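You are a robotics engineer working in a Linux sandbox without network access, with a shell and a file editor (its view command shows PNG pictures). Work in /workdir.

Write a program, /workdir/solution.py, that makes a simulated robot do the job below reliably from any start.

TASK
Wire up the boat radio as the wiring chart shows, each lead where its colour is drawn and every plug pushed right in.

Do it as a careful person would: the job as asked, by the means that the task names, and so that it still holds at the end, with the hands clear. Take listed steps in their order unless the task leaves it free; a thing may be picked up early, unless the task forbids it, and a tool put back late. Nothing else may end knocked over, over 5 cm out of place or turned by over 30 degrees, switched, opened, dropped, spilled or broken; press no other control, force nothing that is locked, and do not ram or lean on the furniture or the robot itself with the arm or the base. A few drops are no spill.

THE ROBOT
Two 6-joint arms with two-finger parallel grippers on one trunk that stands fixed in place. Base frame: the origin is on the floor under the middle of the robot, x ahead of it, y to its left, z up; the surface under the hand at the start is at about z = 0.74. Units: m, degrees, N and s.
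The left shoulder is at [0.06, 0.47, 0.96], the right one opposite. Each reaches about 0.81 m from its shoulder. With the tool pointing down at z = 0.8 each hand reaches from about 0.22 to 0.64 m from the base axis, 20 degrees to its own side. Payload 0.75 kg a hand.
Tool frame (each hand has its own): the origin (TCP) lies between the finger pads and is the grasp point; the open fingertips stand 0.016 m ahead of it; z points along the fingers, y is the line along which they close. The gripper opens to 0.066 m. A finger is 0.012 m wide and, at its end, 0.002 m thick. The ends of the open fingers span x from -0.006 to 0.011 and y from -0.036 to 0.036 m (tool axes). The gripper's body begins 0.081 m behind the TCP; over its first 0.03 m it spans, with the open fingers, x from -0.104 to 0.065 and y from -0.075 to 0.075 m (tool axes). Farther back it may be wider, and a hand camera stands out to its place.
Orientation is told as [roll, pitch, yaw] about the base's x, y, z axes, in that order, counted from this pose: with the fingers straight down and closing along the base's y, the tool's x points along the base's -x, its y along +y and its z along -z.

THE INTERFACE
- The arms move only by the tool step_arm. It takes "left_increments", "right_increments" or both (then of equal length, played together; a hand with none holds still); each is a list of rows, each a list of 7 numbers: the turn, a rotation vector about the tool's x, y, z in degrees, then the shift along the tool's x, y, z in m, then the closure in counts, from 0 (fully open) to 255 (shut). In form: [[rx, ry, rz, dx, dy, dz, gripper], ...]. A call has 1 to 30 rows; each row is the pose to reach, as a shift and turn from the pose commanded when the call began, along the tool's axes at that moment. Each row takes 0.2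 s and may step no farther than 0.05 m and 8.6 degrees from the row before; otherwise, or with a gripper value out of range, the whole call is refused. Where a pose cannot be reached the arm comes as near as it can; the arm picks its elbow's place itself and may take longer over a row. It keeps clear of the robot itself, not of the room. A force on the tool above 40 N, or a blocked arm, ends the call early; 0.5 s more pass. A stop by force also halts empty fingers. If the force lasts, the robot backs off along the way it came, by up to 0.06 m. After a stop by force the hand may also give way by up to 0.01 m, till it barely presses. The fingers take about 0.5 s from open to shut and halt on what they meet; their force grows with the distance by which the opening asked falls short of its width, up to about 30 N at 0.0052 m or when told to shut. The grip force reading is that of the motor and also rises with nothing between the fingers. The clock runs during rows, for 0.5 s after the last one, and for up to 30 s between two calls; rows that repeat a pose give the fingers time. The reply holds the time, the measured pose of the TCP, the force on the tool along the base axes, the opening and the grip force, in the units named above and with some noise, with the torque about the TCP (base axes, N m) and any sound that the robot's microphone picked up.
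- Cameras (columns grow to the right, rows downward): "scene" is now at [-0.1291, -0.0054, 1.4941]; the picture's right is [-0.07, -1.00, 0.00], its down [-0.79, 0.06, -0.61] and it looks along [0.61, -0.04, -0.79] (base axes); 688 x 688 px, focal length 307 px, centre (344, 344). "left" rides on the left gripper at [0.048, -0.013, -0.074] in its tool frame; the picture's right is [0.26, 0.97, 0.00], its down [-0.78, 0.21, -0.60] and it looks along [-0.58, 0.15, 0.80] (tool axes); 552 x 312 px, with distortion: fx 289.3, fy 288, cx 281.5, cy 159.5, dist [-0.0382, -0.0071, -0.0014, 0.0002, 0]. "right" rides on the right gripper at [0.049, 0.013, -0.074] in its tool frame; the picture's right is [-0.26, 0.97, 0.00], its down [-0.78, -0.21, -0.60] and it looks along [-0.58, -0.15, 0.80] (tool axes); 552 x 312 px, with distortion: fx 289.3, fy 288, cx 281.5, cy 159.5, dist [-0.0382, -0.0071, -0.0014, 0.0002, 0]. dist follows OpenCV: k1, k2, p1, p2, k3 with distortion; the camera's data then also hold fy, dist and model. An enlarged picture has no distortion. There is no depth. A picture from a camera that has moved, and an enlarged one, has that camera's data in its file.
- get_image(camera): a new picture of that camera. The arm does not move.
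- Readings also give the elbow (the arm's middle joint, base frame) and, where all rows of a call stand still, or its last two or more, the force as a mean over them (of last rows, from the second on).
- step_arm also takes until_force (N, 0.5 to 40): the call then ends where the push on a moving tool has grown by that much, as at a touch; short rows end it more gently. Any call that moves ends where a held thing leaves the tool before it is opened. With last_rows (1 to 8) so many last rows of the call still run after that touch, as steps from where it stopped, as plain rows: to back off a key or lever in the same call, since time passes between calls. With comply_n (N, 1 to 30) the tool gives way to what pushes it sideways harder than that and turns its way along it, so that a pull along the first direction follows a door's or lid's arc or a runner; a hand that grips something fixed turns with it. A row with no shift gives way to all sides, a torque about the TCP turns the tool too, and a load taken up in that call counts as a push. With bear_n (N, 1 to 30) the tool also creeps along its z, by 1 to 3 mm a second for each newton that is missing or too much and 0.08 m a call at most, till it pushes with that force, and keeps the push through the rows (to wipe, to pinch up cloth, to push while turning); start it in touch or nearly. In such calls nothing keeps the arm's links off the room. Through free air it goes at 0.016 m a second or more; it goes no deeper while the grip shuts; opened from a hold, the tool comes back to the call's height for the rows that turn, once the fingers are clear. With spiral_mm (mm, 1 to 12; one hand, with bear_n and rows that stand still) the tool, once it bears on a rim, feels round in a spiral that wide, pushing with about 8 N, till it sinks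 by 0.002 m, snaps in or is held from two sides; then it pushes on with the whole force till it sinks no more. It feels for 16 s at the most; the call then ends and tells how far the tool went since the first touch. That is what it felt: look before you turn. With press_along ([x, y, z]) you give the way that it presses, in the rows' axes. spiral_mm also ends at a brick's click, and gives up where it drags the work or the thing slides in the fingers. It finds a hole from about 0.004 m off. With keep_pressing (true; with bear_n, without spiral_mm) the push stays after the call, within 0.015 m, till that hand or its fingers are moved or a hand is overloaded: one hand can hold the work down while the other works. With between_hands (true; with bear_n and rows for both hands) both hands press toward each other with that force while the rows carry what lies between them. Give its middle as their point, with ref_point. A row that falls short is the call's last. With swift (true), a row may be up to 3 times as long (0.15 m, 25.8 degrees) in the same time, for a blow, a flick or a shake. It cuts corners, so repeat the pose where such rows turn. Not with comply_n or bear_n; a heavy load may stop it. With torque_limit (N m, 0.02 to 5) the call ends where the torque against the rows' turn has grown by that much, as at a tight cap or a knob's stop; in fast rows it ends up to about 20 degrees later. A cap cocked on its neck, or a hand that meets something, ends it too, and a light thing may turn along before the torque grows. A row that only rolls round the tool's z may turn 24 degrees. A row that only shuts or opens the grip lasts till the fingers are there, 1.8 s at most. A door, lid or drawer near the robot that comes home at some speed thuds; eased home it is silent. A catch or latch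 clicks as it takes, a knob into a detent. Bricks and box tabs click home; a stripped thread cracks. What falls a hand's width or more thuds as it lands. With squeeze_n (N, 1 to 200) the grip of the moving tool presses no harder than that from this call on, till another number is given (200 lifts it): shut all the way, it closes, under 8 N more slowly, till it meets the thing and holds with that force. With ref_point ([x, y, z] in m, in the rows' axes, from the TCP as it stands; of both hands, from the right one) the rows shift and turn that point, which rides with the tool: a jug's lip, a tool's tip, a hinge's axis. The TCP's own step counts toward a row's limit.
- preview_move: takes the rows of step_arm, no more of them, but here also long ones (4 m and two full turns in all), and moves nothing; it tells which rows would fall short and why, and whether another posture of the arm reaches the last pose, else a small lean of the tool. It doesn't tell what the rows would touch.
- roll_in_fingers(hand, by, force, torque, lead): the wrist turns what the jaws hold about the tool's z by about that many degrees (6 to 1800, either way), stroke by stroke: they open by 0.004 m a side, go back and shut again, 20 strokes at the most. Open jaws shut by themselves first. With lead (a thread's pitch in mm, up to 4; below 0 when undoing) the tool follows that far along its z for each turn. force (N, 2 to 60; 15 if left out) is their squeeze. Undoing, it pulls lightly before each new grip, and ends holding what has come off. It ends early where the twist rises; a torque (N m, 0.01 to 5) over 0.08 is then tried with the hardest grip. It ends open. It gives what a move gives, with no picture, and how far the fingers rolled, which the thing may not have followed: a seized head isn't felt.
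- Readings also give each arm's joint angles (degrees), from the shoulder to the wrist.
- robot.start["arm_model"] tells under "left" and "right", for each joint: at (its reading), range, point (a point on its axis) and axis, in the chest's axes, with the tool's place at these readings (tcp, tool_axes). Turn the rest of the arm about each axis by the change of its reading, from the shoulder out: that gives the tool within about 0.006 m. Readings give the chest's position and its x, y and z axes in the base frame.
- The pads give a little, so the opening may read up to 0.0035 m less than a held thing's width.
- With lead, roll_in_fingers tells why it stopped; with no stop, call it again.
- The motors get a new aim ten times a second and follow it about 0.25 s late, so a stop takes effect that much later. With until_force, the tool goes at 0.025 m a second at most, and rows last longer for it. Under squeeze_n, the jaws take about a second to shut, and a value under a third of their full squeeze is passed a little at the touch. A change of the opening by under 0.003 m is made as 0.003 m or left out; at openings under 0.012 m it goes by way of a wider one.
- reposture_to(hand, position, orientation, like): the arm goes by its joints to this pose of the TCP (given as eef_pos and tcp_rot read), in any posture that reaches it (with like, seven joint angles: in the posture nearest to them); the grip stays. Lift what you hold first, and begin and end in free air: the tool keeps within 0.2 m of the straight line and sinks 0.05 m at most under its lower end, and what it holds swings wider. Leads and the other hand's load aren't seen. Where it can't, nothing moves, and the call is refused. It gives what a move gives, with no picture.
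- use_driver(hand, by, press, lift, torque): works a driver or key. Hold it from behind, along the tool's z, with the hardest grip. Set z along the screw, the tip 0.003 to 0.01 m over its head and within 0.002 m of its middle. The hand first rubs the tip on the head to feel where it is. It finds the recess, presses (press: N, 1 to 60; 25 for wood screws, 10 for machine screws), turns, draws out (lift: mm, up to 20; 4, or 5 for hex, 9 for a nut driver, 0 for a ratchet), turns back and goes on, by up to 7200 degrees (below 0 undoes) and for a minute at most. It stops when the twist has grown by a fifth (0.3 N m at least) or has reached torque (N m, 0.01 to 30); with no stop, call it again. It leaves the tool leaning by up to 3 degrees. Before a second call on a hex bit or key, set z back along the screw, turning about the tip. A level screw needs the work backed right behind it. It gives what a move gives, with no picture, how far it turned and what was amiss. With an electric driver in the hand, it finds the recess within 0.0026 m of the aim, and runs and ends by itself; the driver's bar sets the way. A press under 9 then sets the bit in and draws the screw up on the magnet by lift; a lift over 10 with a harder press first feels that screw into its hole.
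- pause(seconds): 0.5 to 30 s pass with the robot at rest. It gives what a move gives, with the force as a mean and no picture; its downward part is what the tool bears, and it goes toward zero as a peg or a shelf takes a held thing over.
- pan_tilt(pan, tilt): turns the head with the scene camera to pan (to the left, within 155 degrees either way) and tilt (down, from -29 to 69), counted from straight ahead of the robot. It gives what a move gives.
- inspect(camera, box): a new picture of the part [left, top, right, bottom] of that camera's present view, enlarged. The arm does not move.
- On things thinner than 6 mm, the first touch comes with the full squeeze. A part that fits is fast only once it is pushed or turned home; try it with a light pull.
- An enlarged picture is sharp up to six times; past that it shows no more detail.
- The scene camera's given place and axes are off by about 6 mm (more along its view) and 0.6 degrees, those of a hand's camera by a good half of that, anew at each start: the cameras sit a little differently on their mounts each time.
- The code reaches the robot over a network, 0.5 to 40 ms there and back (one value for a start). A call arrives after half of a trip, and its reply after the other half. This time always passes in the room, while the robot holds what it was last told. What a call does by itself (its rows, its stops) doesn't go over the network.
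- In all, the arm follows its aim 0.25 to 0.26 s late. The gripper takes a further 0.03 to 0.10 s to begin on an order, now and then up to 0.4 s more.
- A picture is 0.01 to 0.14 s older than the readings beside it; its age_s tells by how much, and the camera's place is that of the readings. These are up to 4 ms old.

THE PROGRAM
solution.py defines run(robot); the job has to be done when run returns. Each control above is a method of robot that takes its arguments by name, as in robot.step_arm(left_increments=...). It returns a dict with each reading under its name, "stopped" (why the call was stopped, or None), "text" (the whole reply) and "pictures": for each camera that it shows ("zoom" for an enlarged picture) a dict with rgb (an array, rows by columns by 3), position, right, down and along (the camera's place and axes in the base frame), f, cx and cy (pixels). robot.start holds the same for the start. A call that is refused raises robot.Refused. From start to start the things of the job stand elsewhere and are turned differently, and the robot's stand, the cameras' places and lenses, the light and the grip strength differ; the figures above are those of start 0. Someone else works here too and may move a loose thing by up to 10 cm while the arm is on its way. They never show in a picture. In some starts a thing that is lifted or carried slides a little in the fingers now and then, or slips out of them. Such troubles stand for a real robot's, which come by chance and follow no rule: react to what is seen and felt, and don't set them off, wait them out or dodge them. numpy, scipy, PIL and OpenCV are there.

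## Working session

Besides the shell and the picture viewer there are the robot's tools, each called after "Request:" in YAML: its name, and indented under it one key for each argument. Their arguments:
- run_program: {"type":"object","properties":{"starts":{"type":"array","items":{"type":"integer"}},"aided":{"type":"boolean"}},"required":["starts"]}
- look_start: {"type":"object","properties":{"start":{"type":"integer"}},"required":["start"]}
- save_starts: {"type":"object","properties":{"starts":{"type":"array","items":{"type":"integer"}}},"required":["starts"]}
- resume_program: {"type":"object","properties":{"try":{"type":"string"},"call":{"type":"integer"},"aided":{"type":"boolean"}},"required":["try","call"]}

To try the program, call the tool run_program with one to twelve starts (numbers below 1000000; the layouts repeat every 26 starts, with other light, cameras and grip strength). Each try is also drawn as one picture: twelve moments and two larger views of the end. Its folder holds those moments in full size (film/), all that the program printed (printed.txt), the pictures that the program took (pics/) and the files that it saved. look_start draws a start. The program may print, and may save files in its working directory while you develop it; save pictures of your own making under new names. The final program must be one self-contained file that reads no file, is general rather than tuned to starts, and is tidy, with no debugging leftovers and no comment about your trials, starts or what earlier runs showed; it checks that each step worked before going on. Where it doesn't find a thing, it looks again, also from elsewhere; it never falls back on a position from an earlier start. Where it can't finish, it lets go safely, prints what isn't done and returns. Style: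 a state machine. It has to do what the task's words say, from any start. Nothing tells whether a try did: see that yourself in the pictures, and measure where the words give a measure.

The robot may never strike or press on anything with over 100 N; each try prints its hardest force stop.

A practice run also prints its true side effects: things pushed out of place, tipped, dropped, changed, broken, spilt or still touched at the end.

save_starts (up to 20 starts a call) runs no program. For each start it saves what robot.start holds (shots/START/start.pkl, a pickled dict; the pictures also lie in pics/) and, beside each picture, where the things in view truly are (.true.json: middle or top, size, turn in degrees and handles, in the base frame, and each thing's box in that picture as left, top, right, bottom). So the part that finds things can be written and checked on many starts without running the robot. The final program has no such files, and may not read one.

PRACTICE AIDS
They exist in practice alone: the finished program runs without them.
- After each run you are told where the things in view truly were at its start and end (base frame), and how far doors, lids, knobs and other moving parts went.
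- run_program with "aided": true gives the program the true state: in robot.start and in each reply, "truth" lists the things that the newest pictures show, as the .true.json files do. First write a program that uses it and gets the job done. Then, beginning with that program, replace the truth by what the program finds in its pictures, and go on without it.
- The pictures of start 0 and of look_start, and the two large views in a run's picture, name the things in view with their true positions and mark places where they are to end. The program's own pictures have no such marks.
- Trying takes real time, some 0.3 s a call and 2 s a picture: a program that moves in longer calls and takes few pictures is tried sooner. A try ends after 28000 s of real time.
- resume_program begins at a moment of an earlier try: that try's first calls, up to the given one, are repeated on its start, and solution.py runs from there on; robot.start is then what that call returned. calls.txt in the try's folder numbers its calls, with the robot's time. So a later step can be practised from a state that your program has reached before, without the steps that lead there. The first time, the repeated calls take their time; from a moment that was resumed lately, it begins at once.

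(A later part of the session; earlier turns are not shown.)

```bash
cd /workdir && ls && cat mk.sh && wc -l src/* && cat src/a_base.py src/b_arm.py
```

```text
dv.py
exp.py
lib.py
mk.sh
mont.py
mp.py
old
pics
runs
shots
solution.py
src
start0
t1.py
t2.py
t3.py
t4.py
t5.py
t6.py
t7.py
v
#!/bin/bash
cd /workdir; cat src/[a-c]_*.py $(ls src/[d-z]_*.py 2>/dev/null) > lib.py; cat src/dev.py >> lib.py; cat lib.py ${1:-exp.py} > solution.py; python3 -c "import ast;ast.parse(open('solution.py').read())"
  141 src/a_base.py
  292 src/b_arm.py
  187 src/c_panel.py
  130 src/d_plug.py
   53 src/dev.py
  123 src/e_table.py
  182 src/g_plan.py
 1108 total
"""Wires the boat radio: reads the chart, then plugs in the five leads one plug at a time.

Lengths are in metres and angles in degrees unless a name says otherwise. A plug's frame has its
origin in the middle of the plug's body and its x along the pin.
"""
import itertools
from collections import Counter
from dataclasses import dataclass

import cv2
import numpy as np
from scipy.ndimage import map_coordinates, median_filter
from scipy.optimize import least_squares
from scipy.spatial.transform import Rotation

TABLE_Z = 0.74
SOCKET_Z = TABLE_Z + 0.04
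SOCKETS = 10
SIDES = {"left": 1.0, "right": -1.0}
DOWN = np.diag([-1.0, 1.0, -1.0])
UP = np.array([0.0, 0.0, 1.0])
OPEN_WIDTH = 0.0665
MOUNT_DOUBT = np.array([0.0025, 0.0025, 0.005, 0.35, 0.35, 0.35])


# ---------------------------------------------------------------- geometry

def turn(vector):
    """Rotation matrix of a rotation vector in degrees."""
    return cv2.Rodrigues(np.radians(np.asarray(vector, float)))[0]


def turn_of(matrix):
    """Rotation vector, in degrees, of a rotation matrix."""
    return Rotation.from_matrix(matrix).as_rotvec(degrees=True)


def heading(yaw):
    return turn([0, 0, yaw])


def yaw_of(axes):
    return float(np.degrees(np.arctan2(axes[1, 0], axes[0, 0])))


def wrap(angle):
    return (angle + 180.0) % 360.0 - 180.0


def hand_axes(yaw, pitch, roll=0.0):
    """Tool axes for fingers that lean forward by pitch, rolled about the level direction yaw."""
    return heading(yaw) @ turn([roll, 0, 0]) @ turn([0, -pitch, 0]) @ DOWN


class Pose:
    """A place p and axes R (as columns)."""

    def __init__(self, p, R):
        self.p, self.R = np.asarray(p, float), np.asarray(R, float)

    def __matmul__(self, other):
        return Pose(self.p + self.R @ other.p, self.R @ other.R)

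    def inverse(self):
        return Pose(-self.R.T @ self.p, self.R.T)

    def apply(self, points):
        return np.asarray(points, float) @ self.R.T + self.p

    def local(self, points):
        return (np.asarray(points, float) - self.p) @ self.R

    def shifted(self, shift):
        return Pose(self.p + shift, self.R)

    def ahead(self, x, y=0.0, z=0.0):
        return Pose(self.apply([x, y, z]), self.R)

    def rolled(self, angle):
        return Pose(self.p, self.R @ turn([angle, 0, 0]))

    def nudged(self, change):
        """Moved by change[:3] and turned by change[3:], both along its own axes."""
        return self @ Pose(change[:3], turn(change[3:]))


class View:
    """A picture with its camera; `given` is the camera's pose as read, `pose` as corrected."""

    def __init__(self, picture):
        self.rgb = np.ascontiguousarray(picture["rgb"], dtype=np.uint8)
        axes = np.array([picture["right"], picture["down"], picture["along"]], float).T
        self.given = self.pose = Pose(picture["position"], Rotation.from_matrix(axes).as_matrix())
        self.focal = np.array([picture["f"], picture.get("fy", picture["f"])], float)
        self.centre = np.array([picture["cx"], picture["cy"]], float) - 0.5
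        self.dist = np.array(picture.get("dist", np.zeros(5)), float)

    def project(self, points, pose=None):
        local = (pose or self.pose).local(points)
        flat = local[..., :2] / np.maximum(local[..., 2:], 1e-3)
        if self.dist.any():
            k1, k2, p1, p2 = self.dist[:4]
            x, y = flat[..., 0], flat[..., 1]
            r2 = np.minimum(x * x + y * y, 2.0)
            gain = 1 + k1 * r2 + k2 * r2 * r2
            flat = np.stack([x * gain + 2 * p1 * x * y + p2 * (r2 + 2 * x * x),
                             y * gain + p1 * (r2 + 2 * y * y) + 2 * p2 * x * y], -1)
        return self.centre + self.focal * flat

    def holds(self, pixels, margin=1):
        height, width = self.rgb.shape[:2]
        return ((pixels >= margin) & (pixels <= np.array([width, height]) - 1 - margin)).all(-1)

    def sample(self, grid):
        """The colours at a 2-D grid of points, and which of the points are in the picture."""
        pixels = self.project(grid).astype(np.float32)
        return cv2.remap(self.rgb, pixels, None, cv2.INTER_LINEAR), self.holds(pixels)


def mosaic(views, grid):
    """Several pictures laid on one grid of points, each point from the picture it is deepest in."""
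    image = np.zeros(grid.shape, np.uint8)
    best = np.zeros(grid.shape[:2], np.float32)
    for view in views:
        colours, seen = view.sample(grid)
        pixels = view.project(grid)
        inside = np.minimum(pixels, np.array(view.rgb.shape[1::-1]) - pixels).min(-1) * seen
        image[inside > best] = colours[inside > best]
        best = np.maximum(best, inside)
    return image, best > 0


def meet_plane(origin, directions, point, normal):
    reach = ((point - origin) @ normal) / (directions @ normal)
    return origin + directions * reach[..., None]


class Trouble(Exception):
    """A step did not work; the message says which."""


# ---------------------------------------------------------------- arms

class Arm:
    """One arm, steered in joint space so that friction and the joints' zero errors are made up for.

    `q` holds the true joint angles: the readings plus `offset`, which the calibration finds.
    """

    JOINTS = [0, 1, 3, 4, 5, 6]
    STIFFNESS = np.array([75.0, 265.0, 250.0, 70.0, 150.0, 20.0])   # N m per radian
    FRICTION = np.array([0.18, 0.85, 0.55, 0.32, 0.32, 0.35])       # lag of a moving joint

    FINGER_EDGES = np.array([[[0.0120, 0.0440, -0.003], [0.0080, 0.0352, 0.0168]],     # of an open finger
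                             [[0.0090, 0.0335, 0.0163], [-0.0018, 0.0334, 0.0167]],
                             [[-0.0018, 0.0334, 0.0167], [-0.0053, 0.0340, 0.0028]]])

    def __init__(self, robot, side):
        self.robot, self.side, self.sign = robot, side, SIDES[side]
        model = robot.start["arm_model"][side]
        chest = np.array(robot.start["chest position"])
        self.zero = np.array(model["at"])[self.JOINTS]
        self.limits = np.array(model["range"])[self.JOINTS]
        self.points = np.array(model["point"])[self.JOINTS] + chest
        axes = np.array(model["axis"])[self.JOINTS]
        self.axes = axes / np.linalg.norm(axes, axis=1, keepdims=True)
        self.rest = Pose(np.array(model["tcp"]) + chest,
                         Rotation.from_matrix(np.array(model["tool_axes"]).T).as_matrix())
        self.links = np.linalg.norm(np.diff(self.points[[1, 2, 4]], axis=0), axis=1)
        self.offset = np.zeros(6)
        self.mount_error = self.finger_error = np.zeros(6)
        self.closure = 0
        self.lag = np.stack([np.zeros(6), self.FRICTION], 1)        # per joint: sag, friction
        self.lag_cov = np.tile(np.diag([0.3, 0.12]) ** 2, (6, 1, 1))
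        self.read(robot.start)
        self.aim = self.reading.copy()
        self.mount = self.forward(self.reading).inverse() @ View(robot.start["pictures"][side]).given

    # ------------------------------------------------ kinematics

    def forward(self, q, jacobian=False):
        R, shift, axes, points = np.eye(3), np.zeros(3), [], []
        for axis, point, angle in zip(self.axes, self.points, np.radians(q - self.zero)):
            axes.append(R @ axis)
            points.append(R @ point + shift)
            R = R @ cv2.Rodrigues(axis * angle)[0]
            shift = points[-1] - R @ point
        tool = Pose(shift, R) @ self.rest
        if not jacobian:
            return tool
        axes = np.array(axes)
        return tool, np.vstack([np.cross(axes, tool.p - np.array(points)).T, axes.T])

    def inverse(self, pose, seed):
        """Joint angles near seed for a tool pose, or None."""
        q = np.array(seed, float)
        for _ in range(50):
            tool, J = self.forward(q, True)
            miss = np.r_[pose.p - tool.p, cv2.Rodrigues(pose.R @ tool.R.T)[0].ravel()]
            if np.abs(miss).max() < 2e-5:
                return q
            step = np.degrees(np.linalg.solve(J.T @ J + 1e-6 * np.eye(6), J.T @ miss))
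            q += step * min(1.0, 25.0 / np.abs(step).max())
        return None

    def to_wrist(self, pose):
        return pose.p - np.linalg.norm(self.rest.p - self.points[4]) * pose.R[:, 2] - self.points[1]

    def stretch(self, pose):
        """The share of the arm's full length that a tool pose takes."""
        return np.linalg.norm(self.to_wrist(pose)) / self.links.sum()

    def postures(self, pose):
        """The elbow-up joint angles for a tool pose, with the wrist bent either way, as far as they exist."""
        if not 0.27 < self.stretch(pose) < 0.98:
            return []
        upper, fore = self.links
        out = self.to_wrist(pose)
        span = np.linalg.norm(out)

        def slope(v):
            return np.degrees(np.arctan2(v[2], np.hypot(v[0], v[1])))

        def signed(a, b, axis):
            a, b = a - axis * (a @ axis), b - axis * (b @ axis)
            return np.degrees(np.arctan2(np.cross(a, b) @ axis, a @ b))

        rest_upper, rest_fore = self.points[2] - self.points[1], self.points[4] - self.points[2]
        level = np.cross(self.axes[1], UP)
        rest_rise = [np.degrees(np.arctan2(v[2], v @ level)) for v in (rest_upper, rest_fore)]
        rise = slope(out) + np.degrees(np.arccos((upper ** 2 + span ** 2 - fore ** 2) / (2 * upper * span)))
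        fall = slope(out) - np.degrees(np.arccos((fore ** 2 + span ** 2 - upper ** 2) / (2 * fore * span)))
        q = self.zero.copy()
        q[0] += signed(level, out, self.axes[0])
        q[1] += rest_rise[0] - rise
        q[2] += rest_rise[1] - fall - (rest_rise[0] - rise)
        for joint, column in ((3, 2), (4, 2), (5, 0)):
            tool, J = self.forward(q, True)
            q[joint] = wrap(q[joint] + signed(tool.R[:, column], pose.R[:, column], J[3:, joint]))
        q = self.inverse(pose, q)
        both = [] if q is None else [np.r_[q[:3], wrap(q[3:])], np.r_[q[:3], wrap(q[3:] * [1, -1, 1] + [180, 0, 180])]]
        return [q for q in both if (q > self.limits[:, 0] + 6).all() and (q < self.limits[:, 1] - 6).all()]

    @staticmethod
    def awkwardness(q):
        """Grows as the wrist comes straight or the forearm and the hand are rolled far."""
        return max(0.0, 18 - abs(q[4])) / 7 + max(0.0, abs(q[3]) - 80) / 30 + max(0.0, abs(q[5]) - 135) / 20

    # ------------------------------------------------ readings

    def read(self, reply):
        side = self.side
        place = np.array(reply[side + "_eef_pos"])
        axes = Rotation.from_euler("xyz", reply[side + "_tcp_rot"], degrees=True).as_matrix() @ DOWN
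        coarse = np.array(reply[side + "_joint angles"])[self.JOINTS]
        self.reading = self.refine(coarse, Pose(place, axes), 0.06)
        self.width = float(reply[side + "_gripper_width"])
        self.force = np.array(reply.get(side + "_mean force", reply[side + "_contact_force"]), float)

    def refine(self, coarse, pose, angle_noise):
        """Joint readings are rounded; the tool's pose tells the rest."""
        tool, J = self.forward(coarse, True)
        system = np.vstack([np.radians(J[:3]) / 1e-4, J[3:] / angle_noise, np.eye(6) / 0.06])
        miss = np.r_[(pose.p - tool.p) / 1e-4, turn_of(pose.R @ tool.R.T) / angle_noise, np.zeros(6)]
        return coarse + np.linalg.lstsq(system, miss, rcond=None)[0]

    @property
    def q(self):
        return self.reading + self.offset

    @property
    def tool(self):
        return self.forward(self.q)

    def camera_at(self, reading, offset=None, mount_error=None):
        offset = self.offset if offset is None else offset
        mount_error = self.mount_error if mount_error is None else mount_error
        return (self.forward(reading + offset) @ self.mount).nudged(mount_error)

    def look(self, box=None):
        """A picture from the hand's camera, with the camera's and the tool's true poses."""
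        if box is None:
            view = View(self.robot.get_image(camera=self.side)["pictures"][self.side])
        else:
            view = View(self.robot.inspect(camera=self.side, box=box)["pictures"]["zoom"])
        view.reading = self.reading = self.refine(self.reading, view.given @ self.mount.inverse(), 0.03)
        view.pose, view.tool = self.camera_at(view.reading), self.tool
        return view

    def find_fingers(self, views):
        """Finds where the camera sits on the hand from the outline of the open, black fingers."""
        bright = np.zeros(views[0].rgb.shape[:2], bool)
        for view in views:
            level = cv2.GaussianBlur(view.rgb.max(-1).astype(np.float32), (0, 0), 0.7)
            bright |= level > (np.median(level[:90, 150:400]) + np.percentile(level, 20)) / 2
        parts = cv2.connectedComponents(bright.astype(np.uint8))[1]
        beyond = (parts == np.bincount(parts[:40].ravel(), minlength=2)[1:].argmax() + 1).astype(np.uint8)
        gap = cv2.distanceTransform(beyond, cv2.DIST_L2, 5) - cv2.distanceTransform(1 - beyond, cv2.DIST_L2, 5)
        gap = cv2.GaussianBlur(gap - 0.5 * np.sign(gap), (0, 0), 0.8).astype(float)
        part = np.linspace(0.12, 0.88, 7)[:, None, None]
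        points = (self.FINGER_EDGES[:, 0] * (1 - part) + self.FINGER_EDGES[:, 1] * part).reshape(-1, 3)
        points = np.vstack([points, points * [1, -1, 1]])

        def misses(x):
            pixels = views[0].project(points, self.mount.nudged(x * MOUNT_DOUBT))
            return map_coordinates(gap, pixels.T[::-1], order=1, mode="nearest")

        x = np.zeros(6)
        for softness in (4.0, 1.0):
            x = least_squares(lambda y: np.r_[misses(y), 0.5 * y], x, loss="soft_l1", f_scale=softness).x
        if np.mean(np.abs(misses(x)) < 1.0) < 0.8 or np.abs(x).max() > 5:
            return False
        self.mount_error = self.finger_error = x * MOUNT_DOUBT
        return True

    def finger_misses(self, mount_error):
        """By what angles, in radians, a camera error puts the fingertips off where they were seen."""
        tips = np.vstack([self.FINGER_EDGES[1], self.FINGER_EDGES[1] * [1, -1, 1]])
        seen, guessed = (self.mount.nudged(error).local(tips) for error in (self.finger_error, mount_error))
        return (seen[:, :2] / seen[:, 2:] - guessed[:, :2] / guessed[:, 2:]).ravel()

    # ------------------------------------------------ motion

    def send(self, aims, **options):
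        """Plays motor aims (joint angles as read), one a row; returns the last reply."""
        for first in range(0, len(aims), 30):
            origin = self.forward(self.aim).inverse()
            steps = [origin @ self.forward(aim) for aim in aims[first:first + 30]]
            rows = [[*map(float, turn_of(s.R)), *map(float, s.p), int(self.closure)] for s in steps]
            reply = self.robot.step_arm(**{self.side + "_increments": rows}, **options)
            self.read(reply)
            if reply["stopped"]:
                self.aim = self.reading.copy()
                self.lag[:, 0] = 0.0
                self.lag_cov[:, 0, 0] += 1.0
                break
            self.aim = np.array(aims[first:first + 30][-1])
        return reply

    def spaced(self, aims):
        """The same way with rows put in wherever a step would be too long."""
        result, before = [], self.aim
        for aim in aims:
            step = self.forward(before).inverse() @ self.forward(aim)
            count = int(max(np.linalg.norm(step.p) / 0.04, np.linalg.norm(turn_of(step.R)) / 7.0)) + 1
            result += [before + (aim - before) * (i + 1) / count for i in range(count)]
            before = aim
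        return result

    def line(self, goal, speed):
        """Joint angles along a straight way of the tool point to goal, easing off at both ends."""
        start = self.q
        a, b = self.forward(start), self.forward(goal)
        work = max(np.linalg.norm(b.p - a.p) / speed, np.linalg.norm(turn_of(a.R.T @ b.R)) / 6.0,
                   np.abs(goal - start).max() / 9.0)
        pace = np.r_[0.5, np.ones(max(0, int(np.ceil(work - 1.4)))), 0.6, 0.25, 0.06]
        way = []
        for part in np.cumsum(pace) / pace.sum():
            q = start + (goal - start) * part
            for _ in range(3):
                tool, J = self.forward(q, True)
                A = J[:3, :3]
                q[:3] += np.degrees(np.linalg.solve(A.T @ A + 1e-4 * np.eye(3),
                                                    A.T @ (a.p + (b.p - a.p) * part - tool.p)))
            way.append(q)
        return way

    def follow(self, way, push=None, **options):
        """Goes along true joint angles; each joint's aim leads by its lag, and by what push needs."""
        sag, friction = self.lag.T
        lead = np.clip(self.aim - self.reading - sag, -friction, friction) * 0.6
        anchor, sense, aims = self.q, np.zeros(6), []
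        for i, q in enumerate(way):
            ahead = way[min(i + 1, len(way) - 1)] if i else way[min(2, len(way) - 1)]
            moving = np.abs(ahead - anchor) > 0.05
            sense = np.where(moving, np.sign(ahead - anchor), sense)
            anchor = np.where(np.abs(q - anchor) > 0.05, q, anchor)
            aim = q - self.offset + sag + np.where(sense != 0, sense * friction, lead)
            if push is not None:
                aim = aim + np.degrees(self.forward(q, True)[1][:3].T @ push[i] / self.STIFFNESS)
            aims.append(aim)
        before = self.reading
        reply = self.send(self.spaced(aims), **options)
        if not reply["stopped"] and push is None:
            self.learn(np.where((self.reading - before) * sense > 0.1, sense, 0.0), sense)
        return reply

    def learn(self, moved, asked):
        """Kalman update of each joint's sag and friction from how far it rests behind its aim."""
        self.lag_cov += np.diag([0.06, 0.015]) ** 2
        for j, behind in enumerate(self.aim - self.reading):
            H = np.array([1.0, asked[j]])
            surprise = behind - H @ self.lag[j]
            if (moved[j] or surprise * asked[j] > 0) and abs(surprise) < 2.0:
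                gain = self.lag_cov[j] @ H / (H @ self.lag_cov[j] @ H + 0.1 ** 2)
                self.lag[j] += gain * surprise
                self.lag_cov[j] -= np.outer(gain, H @ self.lag_cov[j])
        self.lag[:, 1] = np.clip(self.lag[:, 1], 0.4 * self.FRICTION, 2.0 * self.FRICTION)

    def goal_for(self, pose):
        """The joint angles for a tool pose; on short ways the wrist keeps its bend."""
        distance = np.linalg.norm(pose.p - self.tool.p)
        options = self.postures(pose)
        if not options and distance < 0.08:
            options = [q for q in [self.inverse(pose, self.q)] if q is not None]
        if not options:
            raise Trouble(f"the {self.side} arm cannot reach {pose.p.round(3)}")
        return min(options, key=lambda q: self.awkwardness(q) + np.abs(q - self.q).sum() / (40 if distance < 0.08 else 400))

    def move(self, pose, speed=0.035, within=None, **options):
        """Takes the tool straight to a pose; with `within`, it goes on until it is that near."""
        goal = self.goal_for(pose)
        for _ in range(4):
            reply = self.follow(self.line(goal, speed), **options)
            if reply["stopped"]:
                raise Trouble(f"the {self.side} arm was stopped: {reply['stopped']}")
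            if within is None or np.linalg.norm(self.tool.p - pose.p) < within:
                break

    def press(self, pose, direction, forces):
        """Aims at a pose while the push along a direction goes from forces[0] to forces[1] and stays."""
        goal = self.goal_for(pose)
        way = self.line(goal, 0.003)
        push = np.r_[np.linspace(*forces, len(way) + 1), forces[1], forces[1]]
        return self.follow(way + [goal] * 3, push=push[:, None] * direction)

    def set_jaws(self, opening):
        """Lets the arm come to rest, then opens the jaws to a width, or shuts them for a width of 0."""
        rest = self.reading + self.lag[:, 0]
        if np.abs(self.aim - rest).max() > 2.0:
            self.send(self.spaced([self.aim + (rest - self.aim) * part for part in (0.25, 0.5, 0.75, 1.0)]))
        self.closure = int(round(255 * np.clip(1 - opening / OPEN_WIDTH, 0, 1)))
        return self.send(self.spaced([rest]) + [rest] * 2)
```

```bash
cd /workdir && cat src/c_panel.py src/d_plug.py
```

```text
# ---------------------------------------------------------------- the devices' fronts

def plane_grid(frame, along, up, step):
    """Points of a vertical plane, laid out as the robot sees them: columns run toward its right."""
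    ys, zs = np.meshgrid(np.arange(along[1], along[0], -step), np.arange(up[1], up[0], -step))
    return frame.apply(np.stack([np.zeros_like(ys), ys, zs], -1))


def disc(outer, inner=0.0):
    size = int(np.ceil(outer))
    radius = np.hypot(*np.mgrid[-size:size + 1, -size:size + 1])
    kernel = ((radius <= outer) & (radius >= inner)).astype(np.float32)
    return kernel / kernel.sum()


def peak_offset(scores, x, y):
    """Where a peak lies between the samples."""
    def vertex(a, b, c):
        return 0.5 * (a - c) / min(a - 2 * b + c, -1e-9)
    return np.array([x + vertex(*scores[y, x - 1:x + 2]), y + vertex(*scores[y - 1:y + 2, x])])


def detail(image):
    """Print and rings with shading and colour cast taken out."""
    grey = np.sqrt(cv2.cvtColor(image, cv2.COLOR_RGB2GRAY).astype(np.float32) + 5)
    return cv2.GaussianBlur(grey, (0, 0), 1.5) - cv2.GaussianBlur(grey, (0, 0), 6)


def find_rings(views, frame, depth):
    """Rays of the scene camera to dark holes in even, grey rings, best first."""
    step = 0.00075
    grid = plane_grid(frame, (-0.62, 0.55), (-depth, depth), step)
    image, seen = mosaic(views, grid)
    grey = cv2.cvtColor(image, cv2.COLOR_RGB2GRAY).astype(np.float32)
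    band = disc(0.0078 / step, 0.0048 / step)
    ring = cv2.filter2D(grey, -1, band)
    spread = np.sqrt(np.maximum(cv2.filter2D(grey * grey, -1, band) - ring * ring, 0))
    hole = cv2.filter2D(grey, -1, disc(0.0024 / step))
    inner = cv2.erode(seen.astype(np.uint8), np.ones((25, 25)), borderValue=0)
    score = (ring - hole - 1.5 * spread) / (ring + 20) * inner
    peaks = np.argwhere((score == cv2.dilate(score, np.ones((21, 21)))) & (score > 0.15))
    peaks = sorted(peaks, key=lambda yx: -score[tuple(yx)])[:30]
    contrast = cv2.filter2D(grey, -1, disc(0.0065 / step, 0.0035 / step)) - cv2.filter2D(grey, -1, disc(0.0032 / step))
    points = []
    for y, x in peaks:
        dy, dx = np.unravel_index(contrast[y - 2:y + 3, x - 2:x + 3].argmax(), (5, 5))
        u, v = peak_offset(contrast, x + dx - 2, y + dy - 2)
        points.append(grid[0, 0] - step * (u * frame.R[:, 1] + v * UP))
    return np.array(points).reshape(-1, 3) - views[0].pose.p


def find_socket_row(views, frame, depth):
    """The row's frame (x into the sockets, y to the left) and the sockets' places, left to right."""
    origin = views[0].pose.p
    spots = meet_plane(origin, find_rings(views, frame, depth), SOCKET_Z * UP, UP)
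    row = []
    for a, b in itertools.combinations(spots, 2):
        along = (b - a) / np.linalg.norm(b - a)
        if abs(along[1]) > 0.85 and np.linalg.norm(b - a) > 0.2:
            near = spots[np.abs((spots - a) @ np.cross(UP, along)) < 0.004]
            row = near if len(near) > len(row) else row
    if len(row) < SOCKETS:
        raise Trouble(f"only {len(row)} sockets are in sight")
    row = row[:SOCKETS]
    slope, x = np.polyfit(row[:, 1], row[:, 0], 1)
    return Pose([x, 0, SOCKET_Z], heading(-np.degrees(np.arctan(slope)))), row[np.argsort(-row[:, 1])]


class Panel:
    """The fronts of the devices as the scene camera saw them, used as a calibration target.

    The print on the fronts is found again in the hands' pictures. One fit to all those sightings
    gives the joints' zero errors, the errors of the three cameras and the true place of the row.
    """

    STEP = 0.0005
    PRIOR = np.r_[0.004, 0.004, 0.008, 0.5, 0.5, 0.5, 0.05, 5.0,
                  np.tile(np.r_[0.7, 0.7, 0.9, 2.5, 2.5, 2.5, MOUNT_DOUBT], 2)]

    def __init__(self, views, frame, sockets, arms):
        self.arms, self.eye, self.seen_frame = arms, views[0].given, frame
        along = frame.local(sockets)[:, 1]
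        grid = plane_grid(frame, (along.min() - 0.07, along.max() + 0.07), (-0.04, 0.09), self.STEP)
        self.detail = detail(mosaic(views, grid)[0])
        self.rays, self.socket_rays = self.eye.local(grid), self.eye.local(sockets)
        self.marks = self.choose_marks(frame.local(grid), along)
        self.sightings = []
        self.adopt(np.r_[np.zeros(14), arms["left"].mount_error, np.zeros(6), arms["right"].mount_error])

    def choose_marks(self, local, along):
        """Pixels of the rings and of well-defined bits of print above them."""
        beside = np.abs(local[0, :, 1][:, None] - along)
        level = int(np.abs(local[:, 0, 2]).argmin())
        marks = [(int(u), level, 24, 24) for u in beside.argmin(0)]
        height = local[:, 0, 2][:, None]
        allowed = (beside.min(1) < 0.022) & (height > 0.017) & (height < 0.072)
        corners = cv2.goodFeaturesToTrack(self.detail, 70, 0.06, 26, mask=allowed.astype(np.uint8), blockSize=21)
        return marks + [(int(u), int(v), 20, 14) for u, v in corners[:, 0]]

    def geometry(self, errors):
        frame = Pose(self.seen_frame.p + [errors[6], 0, 0], heading(errors[7]) @ self.seen_frame.R)
        return self.eye.nudged(errors[:6]), frame

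    def place(self, rays, errors):
        eye, frame = self.geometry(errors)
        return meet_plane(eye.p, rays @ eye.R.T, frame.p, frame.R[:, 0])

    def arm_errors(self, errors, side):
        first = 8 if side == "left" else 20
        return errors[first:first + 6], errors[first + 6:first + 12]

    def adopt(self, errors):
        self.errors = errors
        self.frame = self.geometry(errors)[1]
        self.sockets = self.place(self.socket_rays, errors)
        self.grid = self.place(self.rays, errors)
        for side, arm in self.arms.items():
            arm.offset, arm.mount_error = self.arm_errors(errors, side)

    def match(self, view, reach, quality, together=False):
        """Marks found within `reach` of where they should be: their indices and their pixels."""
        reach = int(reach / self.STEP)
        image, seen = view.sample(self.grid)
        seen &= np.linalg.norm(self.grid - view.pose.p, axis=-1) < 0.36
        flat = np.pad(detail(image) * cv2.erode(seen.astype(np.uint8), np.ones((9, 9))), reach + 30)
        scores = {}
        for i, (u, v, w, h) in enumerate(self.marks):
            if seen[v, u]:
                window = flat[v + 30 - h:v + 31 + h + 2 * reach, u + 30 - w:u + 31 + w + 2 * reach]
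                scores[i] = cv2.matchTemplate(window, self.detail[v - h:v + h + 1, u - w:u + w + 1],
                                              cv2.TM_CCOEFF_NORMED)
        if together and scores:
            votes = sum(np.clip(cv2.dilate(s, np.ones((21, 21))) - 0.55, 0, None) ** 2 for s in scores.values())
            y, x = np.unravel_index(cv2.GaussianBlur(votes, (0, 0), 4).argmax(), votes.shape)
            rows, columns = np.indices(votes.shape)
            scores = {i: s * (np.hypot(rows - y, columns - x) < 20) for i, s in scores.items()}
        found, points = [], []
        for i, score in scores.items():
            _, best, _, (x, y) = cv2.minMaxLoc(score)
            if best > quality and 0 < x < 2 * reach and 0 < y < 2 * reach:
                u, v = (self.marks[i][:2] + peak_offset(score, x, y) - reach).astype(np.float32)
                found.append(i)
                points.append([cv2.getRectSubPix(self.grid[..., k].astype(np.float32), (1, 1), (u, v))[0, 0]
                               for k in range(3)])
        return found, view.project(np.array(points).reshape(-1, 3))

    def mark_rays(self, indices):
        return np.array([self.rays[self.marks[i][1], self.marks[i][0]] for i in indices])

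    def locate(self, view, reach):
        """Corrects a hand's view by the print that it shows; returns the marks found and their pixels."""
        start = view.pose
        for step, (search, quality) in enumerate(((reach, 0.68), (0.005, 0.8), (0.003, 0.84))):
            found, pixels = self.match(view, search, quality, together=step == 0 and reach > 0.008)
            if not found:
                view.pose = start
                break
            points = self.place(self.mark_rays(found), self.errors)
            trust = np.repeat([reach / 2, reach * 80], 3)
            fit = least_squares(lambda x: np.r_[(view.project(points, start.nudged(x * trust)) - pixels).ravel(), 0.5 * x],
                                np.zeros(6), loss="soft_l1", f_scale=1.0 if step == 0 else 0.5, max_nfev=25)
            view.pose = start.nudged(fit.x * trust)
            good = np.linalg.norm(view.project(points) - pixels, axis=1) < 1.2
            found, pixels = [i for i, ok in zip(found, good) if ok], pixels[good]
        return found, pixels

    def add(self, arm, view, reach):
        """Takes a hand's picture into the calibration; tells whether it showed enough."""
        found, pixels = self.locate(view, reach)
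        if len(found) < 4:
            return False
        self.sightings.append((arm, view, self.mark_rays(found), pixels))
        fit = least_squares(self.misfit, self.errors / self.PRIOR, loss="soft_l1", f_scale=2.0, max_nfev=12)
        self.adopt(fit.x * self.PRIOR)
        return True

    def misses(self, errors):
        return [view.project(self.place(rays, errors), arm.camera_at(view.reading, *self.arm_errors(errors, arm.side)))
                - pixels for arm, view, rays, pixels in self.sightings]

    def misfit(self, scaled):
        errors = scaled * self.PRIOR
        heights = (self.place(self.socket_rays, errors)[:, 2] - SOCKET_Z) / 0.0005
        fingers = [arm.finger_misses(self.arm_errors(errors, side)[1]) / 0.003 for side, arm in self.arms.items()]
        return np.concatenate([miss.ravel() / 1.2 for miss in self.misses(errors)] + fingers + [heights, scaled])




# ---------------------------------------------------------------- a plug in a picture

PLUG_HALF = np.array([0.015, 0.008, 0.008])
PLUG_ROUNDING = 0.0025
PIN_LENGTH = 0.010
PIN_TIP = PLUG_HALF[0] + PIN_LENGTH


def hoop(x, radius):
    angle = np.linspace(0, 2 * np.pi, 24, endpoint=False)
    return np.stack([np.full(24, x), radius * np.cos(angle), radius * np.sin(angle)], 1)


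def rounded_box(half, rounding):
    height = np.linspace(-1, 1, 240)
    angle = np.arange(240) * np.pi * (3 - np.sqrt(5))
    ball = np.stack([np.sqrt(1 - height ** 2) * np.cos(angle), np.sqrt(1 - height ** 2) * np.sin(angle), height], 1)
    return ball * rounding + np.sign(ball) * (half - rounding)


BODY = rounded_box(PLUG_HALF, PLUG_ROUNDING)
SLEEVE = np.vstack([hoop(-PLUG_HALF[0], 0.005), hoop(-0.025, 0.003)])


def outline(view, plug):
    """Points of the plug (in its own frame) that lie on its outline, with their outward normals."""
    parts = [(shape, view.project(plug.apply(shape)).astype(np.float32)) for shape in (BODY, SLEEVE)]
    points, normals = [], []
    for (shape, pixels), (_, other), count in zip(parts, parts[::-1], (72, 30)):
        hull = cv2.convexHull(pixels, returnPoints=False)[:, 0]
        hull = np.r_[hull, hull[0]]
        sides = np.diff(pixels[hull], axis=0)
        length = np.r_[0, np.cumsum(np.linalg.norm(sides, axis=1))]
        at = (np.arange(count) + 0.5) * length[-1] / count
        point = np.stack([np.interp(at, length, shape[hull, k]) for k in range(3)], 1)
        side = sides[np.searchsorted(length, at) - 1]
        cover = cv2.convexHull(other)
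        free = np.array([cv2.pointPolygonTest(cover, tuple(map(float, pixel)), True) < -length[-1] / 100
                         for pixel in view.project(plug.apply(point))])
        free &= point[:, 0] > SLEEVE[:, 0].min() + 0.001
        points.append(point[free])
        normals.append((side[:, ::-1] * [1, -1] / np.linalg.norm(side, axis=1, keepdims=True))[free])
    return np.vstack(points), np.vstack(normals)


def chroma(rgb):
    """Hue and saturation as two numbers that shading does not change."""
    rgb = np.asarray(rgb, np.float32)
    share = rgb / (rgb.sum(-1, keepdims=True) + 12)
    return np.stack([(share[..., 0] - share[..., 1]) * 0.707, (share[..., 0] + share[..., 1] - 2 * share[..., 2]) * 0.408], -1)


def own_colour(view, plug):
    """The colour that the middle of the plug's body has in this picture."""
    grid = np.stack(np.meshgrid(np.linspace(-0.010, 0.008, 9), np.linspace(-0.003, 0.003, 4), [0.005]), -1)[:, :, 0]
    return np.median(view.sample(plug.apply(grid))[0].reshape(-1, 3), axis=0)


def edge_scores(view, pixels, normals, steps, colour):
    """How much each step along each normal looks like the rim of a thing of that colour."""
    stride = steps[1] - steps[0]
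    span = np.r_[steps[0] - stride * np.arange(4, 0, -1), steps, steps[-1] + stride * np.arange(1, 5)]
    places = (pixels[:, None] + normals[:, None] * span[:, None]).astype(np.float32)
    profile = cv2.remap(view.rgb, places, None, cv2.INTER_LINEAR).astype(np.float32)
    count = len(steps)
    inner, outer = (np.mean([profile[:, k:k + count] for k in ks], axis=0) for ks in ((1, 2, 3), (5, 6, 7)))
    slope = np.linalg.norm(np.sqrt(profile[:, 3:3 + count]) - np.sqrt(profile[:, 5:5 + count]), axis=-1)

    def likeness(rgb):
        apart = np.linalg.norm(chroma(rgb) - chroma(colour), axis=-1) / 0.11
        return np.clip(rgb.sum(-1) / (0.3 * colour.sum()), 0, 1) ** 2 / (1 + apart ** 4)

    score = likeness(inner) * (1.25 - likeness(outer)) * np.tanh(slope / 1.2) / 1.25
    return score * view.holds(places[:, 4:-4]), slope


def common_shift(score, normals, blur):
    """For each outline point, the step along its normal under the best shift of the whole outline."""
    count = score.shape[1] // 2
    spread = cv2.GaussianBlur(score, (0, 1), blur, sigmaY=1e-3)
    shifts = np.mgrid[-count:count + 1, -count:count + 1].reshape(2, -1).T
    shifts = shifts[np.linalg.norm(shifts, axis=1) <= count]
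    steps = np.round(shifts @ normals.T).astype(int) + count
    return steps[spread[np.arange(len(score)), steps].sum(1).argmax()]


def fit_plug(view, guess, doubt, reach, shown=None):
    """The plug's pose that best fits its outline, and the share of the outline that was found.

    `doubt` is how far the guess may be off along and about the plug's axes, `reach` how far from the
    guessed outline to look, and `shown` tells which points of the plug the fingers do not hide.
    """
    doubt = np.asarray(doubt, float)
    scale = view.focal[0] / np.linalg.norm(guess.p - view.pose.p)
    stride = max(0.6, 0.0002 * scale)
    x, share = np.zeros(6), 0.0
    for stage, search in enumerate((reach, max(reach / 2, 0.002), 0.002, 0.0015, 0.001)):
        plug = guess.nudged(x * doubt)
        points, normals = outline(view, plug)
        if shown is not None:
            points, normals = points[shown(points)], normals[shown(points)]
        pixels = view.project(plug.apply(points))
        count = int(max(search * scale / stride, 4))
        steps = np.arange(-count, count + 1) * stride
        score, slope = edge_scores(view, pixels, normals, steps, own_colour(view, plug))
        crest = np.zeros(score.shape, bool)
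        crest[:, 1:-1] = (slope[:, 1:-1] >= slope[:, :-2]) & (slope[:, 1:-1] > slope[:, 2:])
        score = cv2.dilate(score, np.ones((1, 3))) * crest
        rows = np.arange(len(score))
        expected = common_shift(score, normals, 0.0008 * scale / stride) if stage == 0 else count
        near = 1 / (1 + ((np.arange(len(steps)) - np.c_[expected]) * stride / (0.002 * scale)) ** 2)
        best = np.clip((score * near).argmax(1), 1, len(steps) - 2)
        before, here, after = (slope[rows, best + k] for k in (-1, 0, 1))
        offset = steps[best] + stride * np.clip(0.5 * (before - after) / np.minimum(before - 2 * here + after, -1e-6), -1, 1)
        weight = score[rows, best] * (score[rows, best] > 0.08)
        rim = ((pixels + normals * offset[:, None]) * normals).sum(1)
        noise = (0.0006 if stage < 2 else 0.0003) * scale

        def misses(y):
            return ((view.project(guess.nudged(y * doubt).apply(points)) * normals).sum(1) - rim) / noise

        for tolerance in (reach * scale / noise if stage == 0 else 2.0, 2.0, 1.0, 1.0):
            miss = misses(x)
            J = np.stack([(misses(x + step) - miss) / 0.01 for step in 0.01 * np.eye(6)], 1)
            W = weight / (1 + (miss / tolerance) ** 2)
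            x = x - np.linalg.solve(J.T @ (J * W[:, None]) + np.eye(6), J.T @ (W * miss) + x)
        share = float(np.mean((weight > 0) & (np.abs(misses(x)) * noise < max(0.0004 * scale, 1.0))))
    return guess.nudged(x * doubt), share
```

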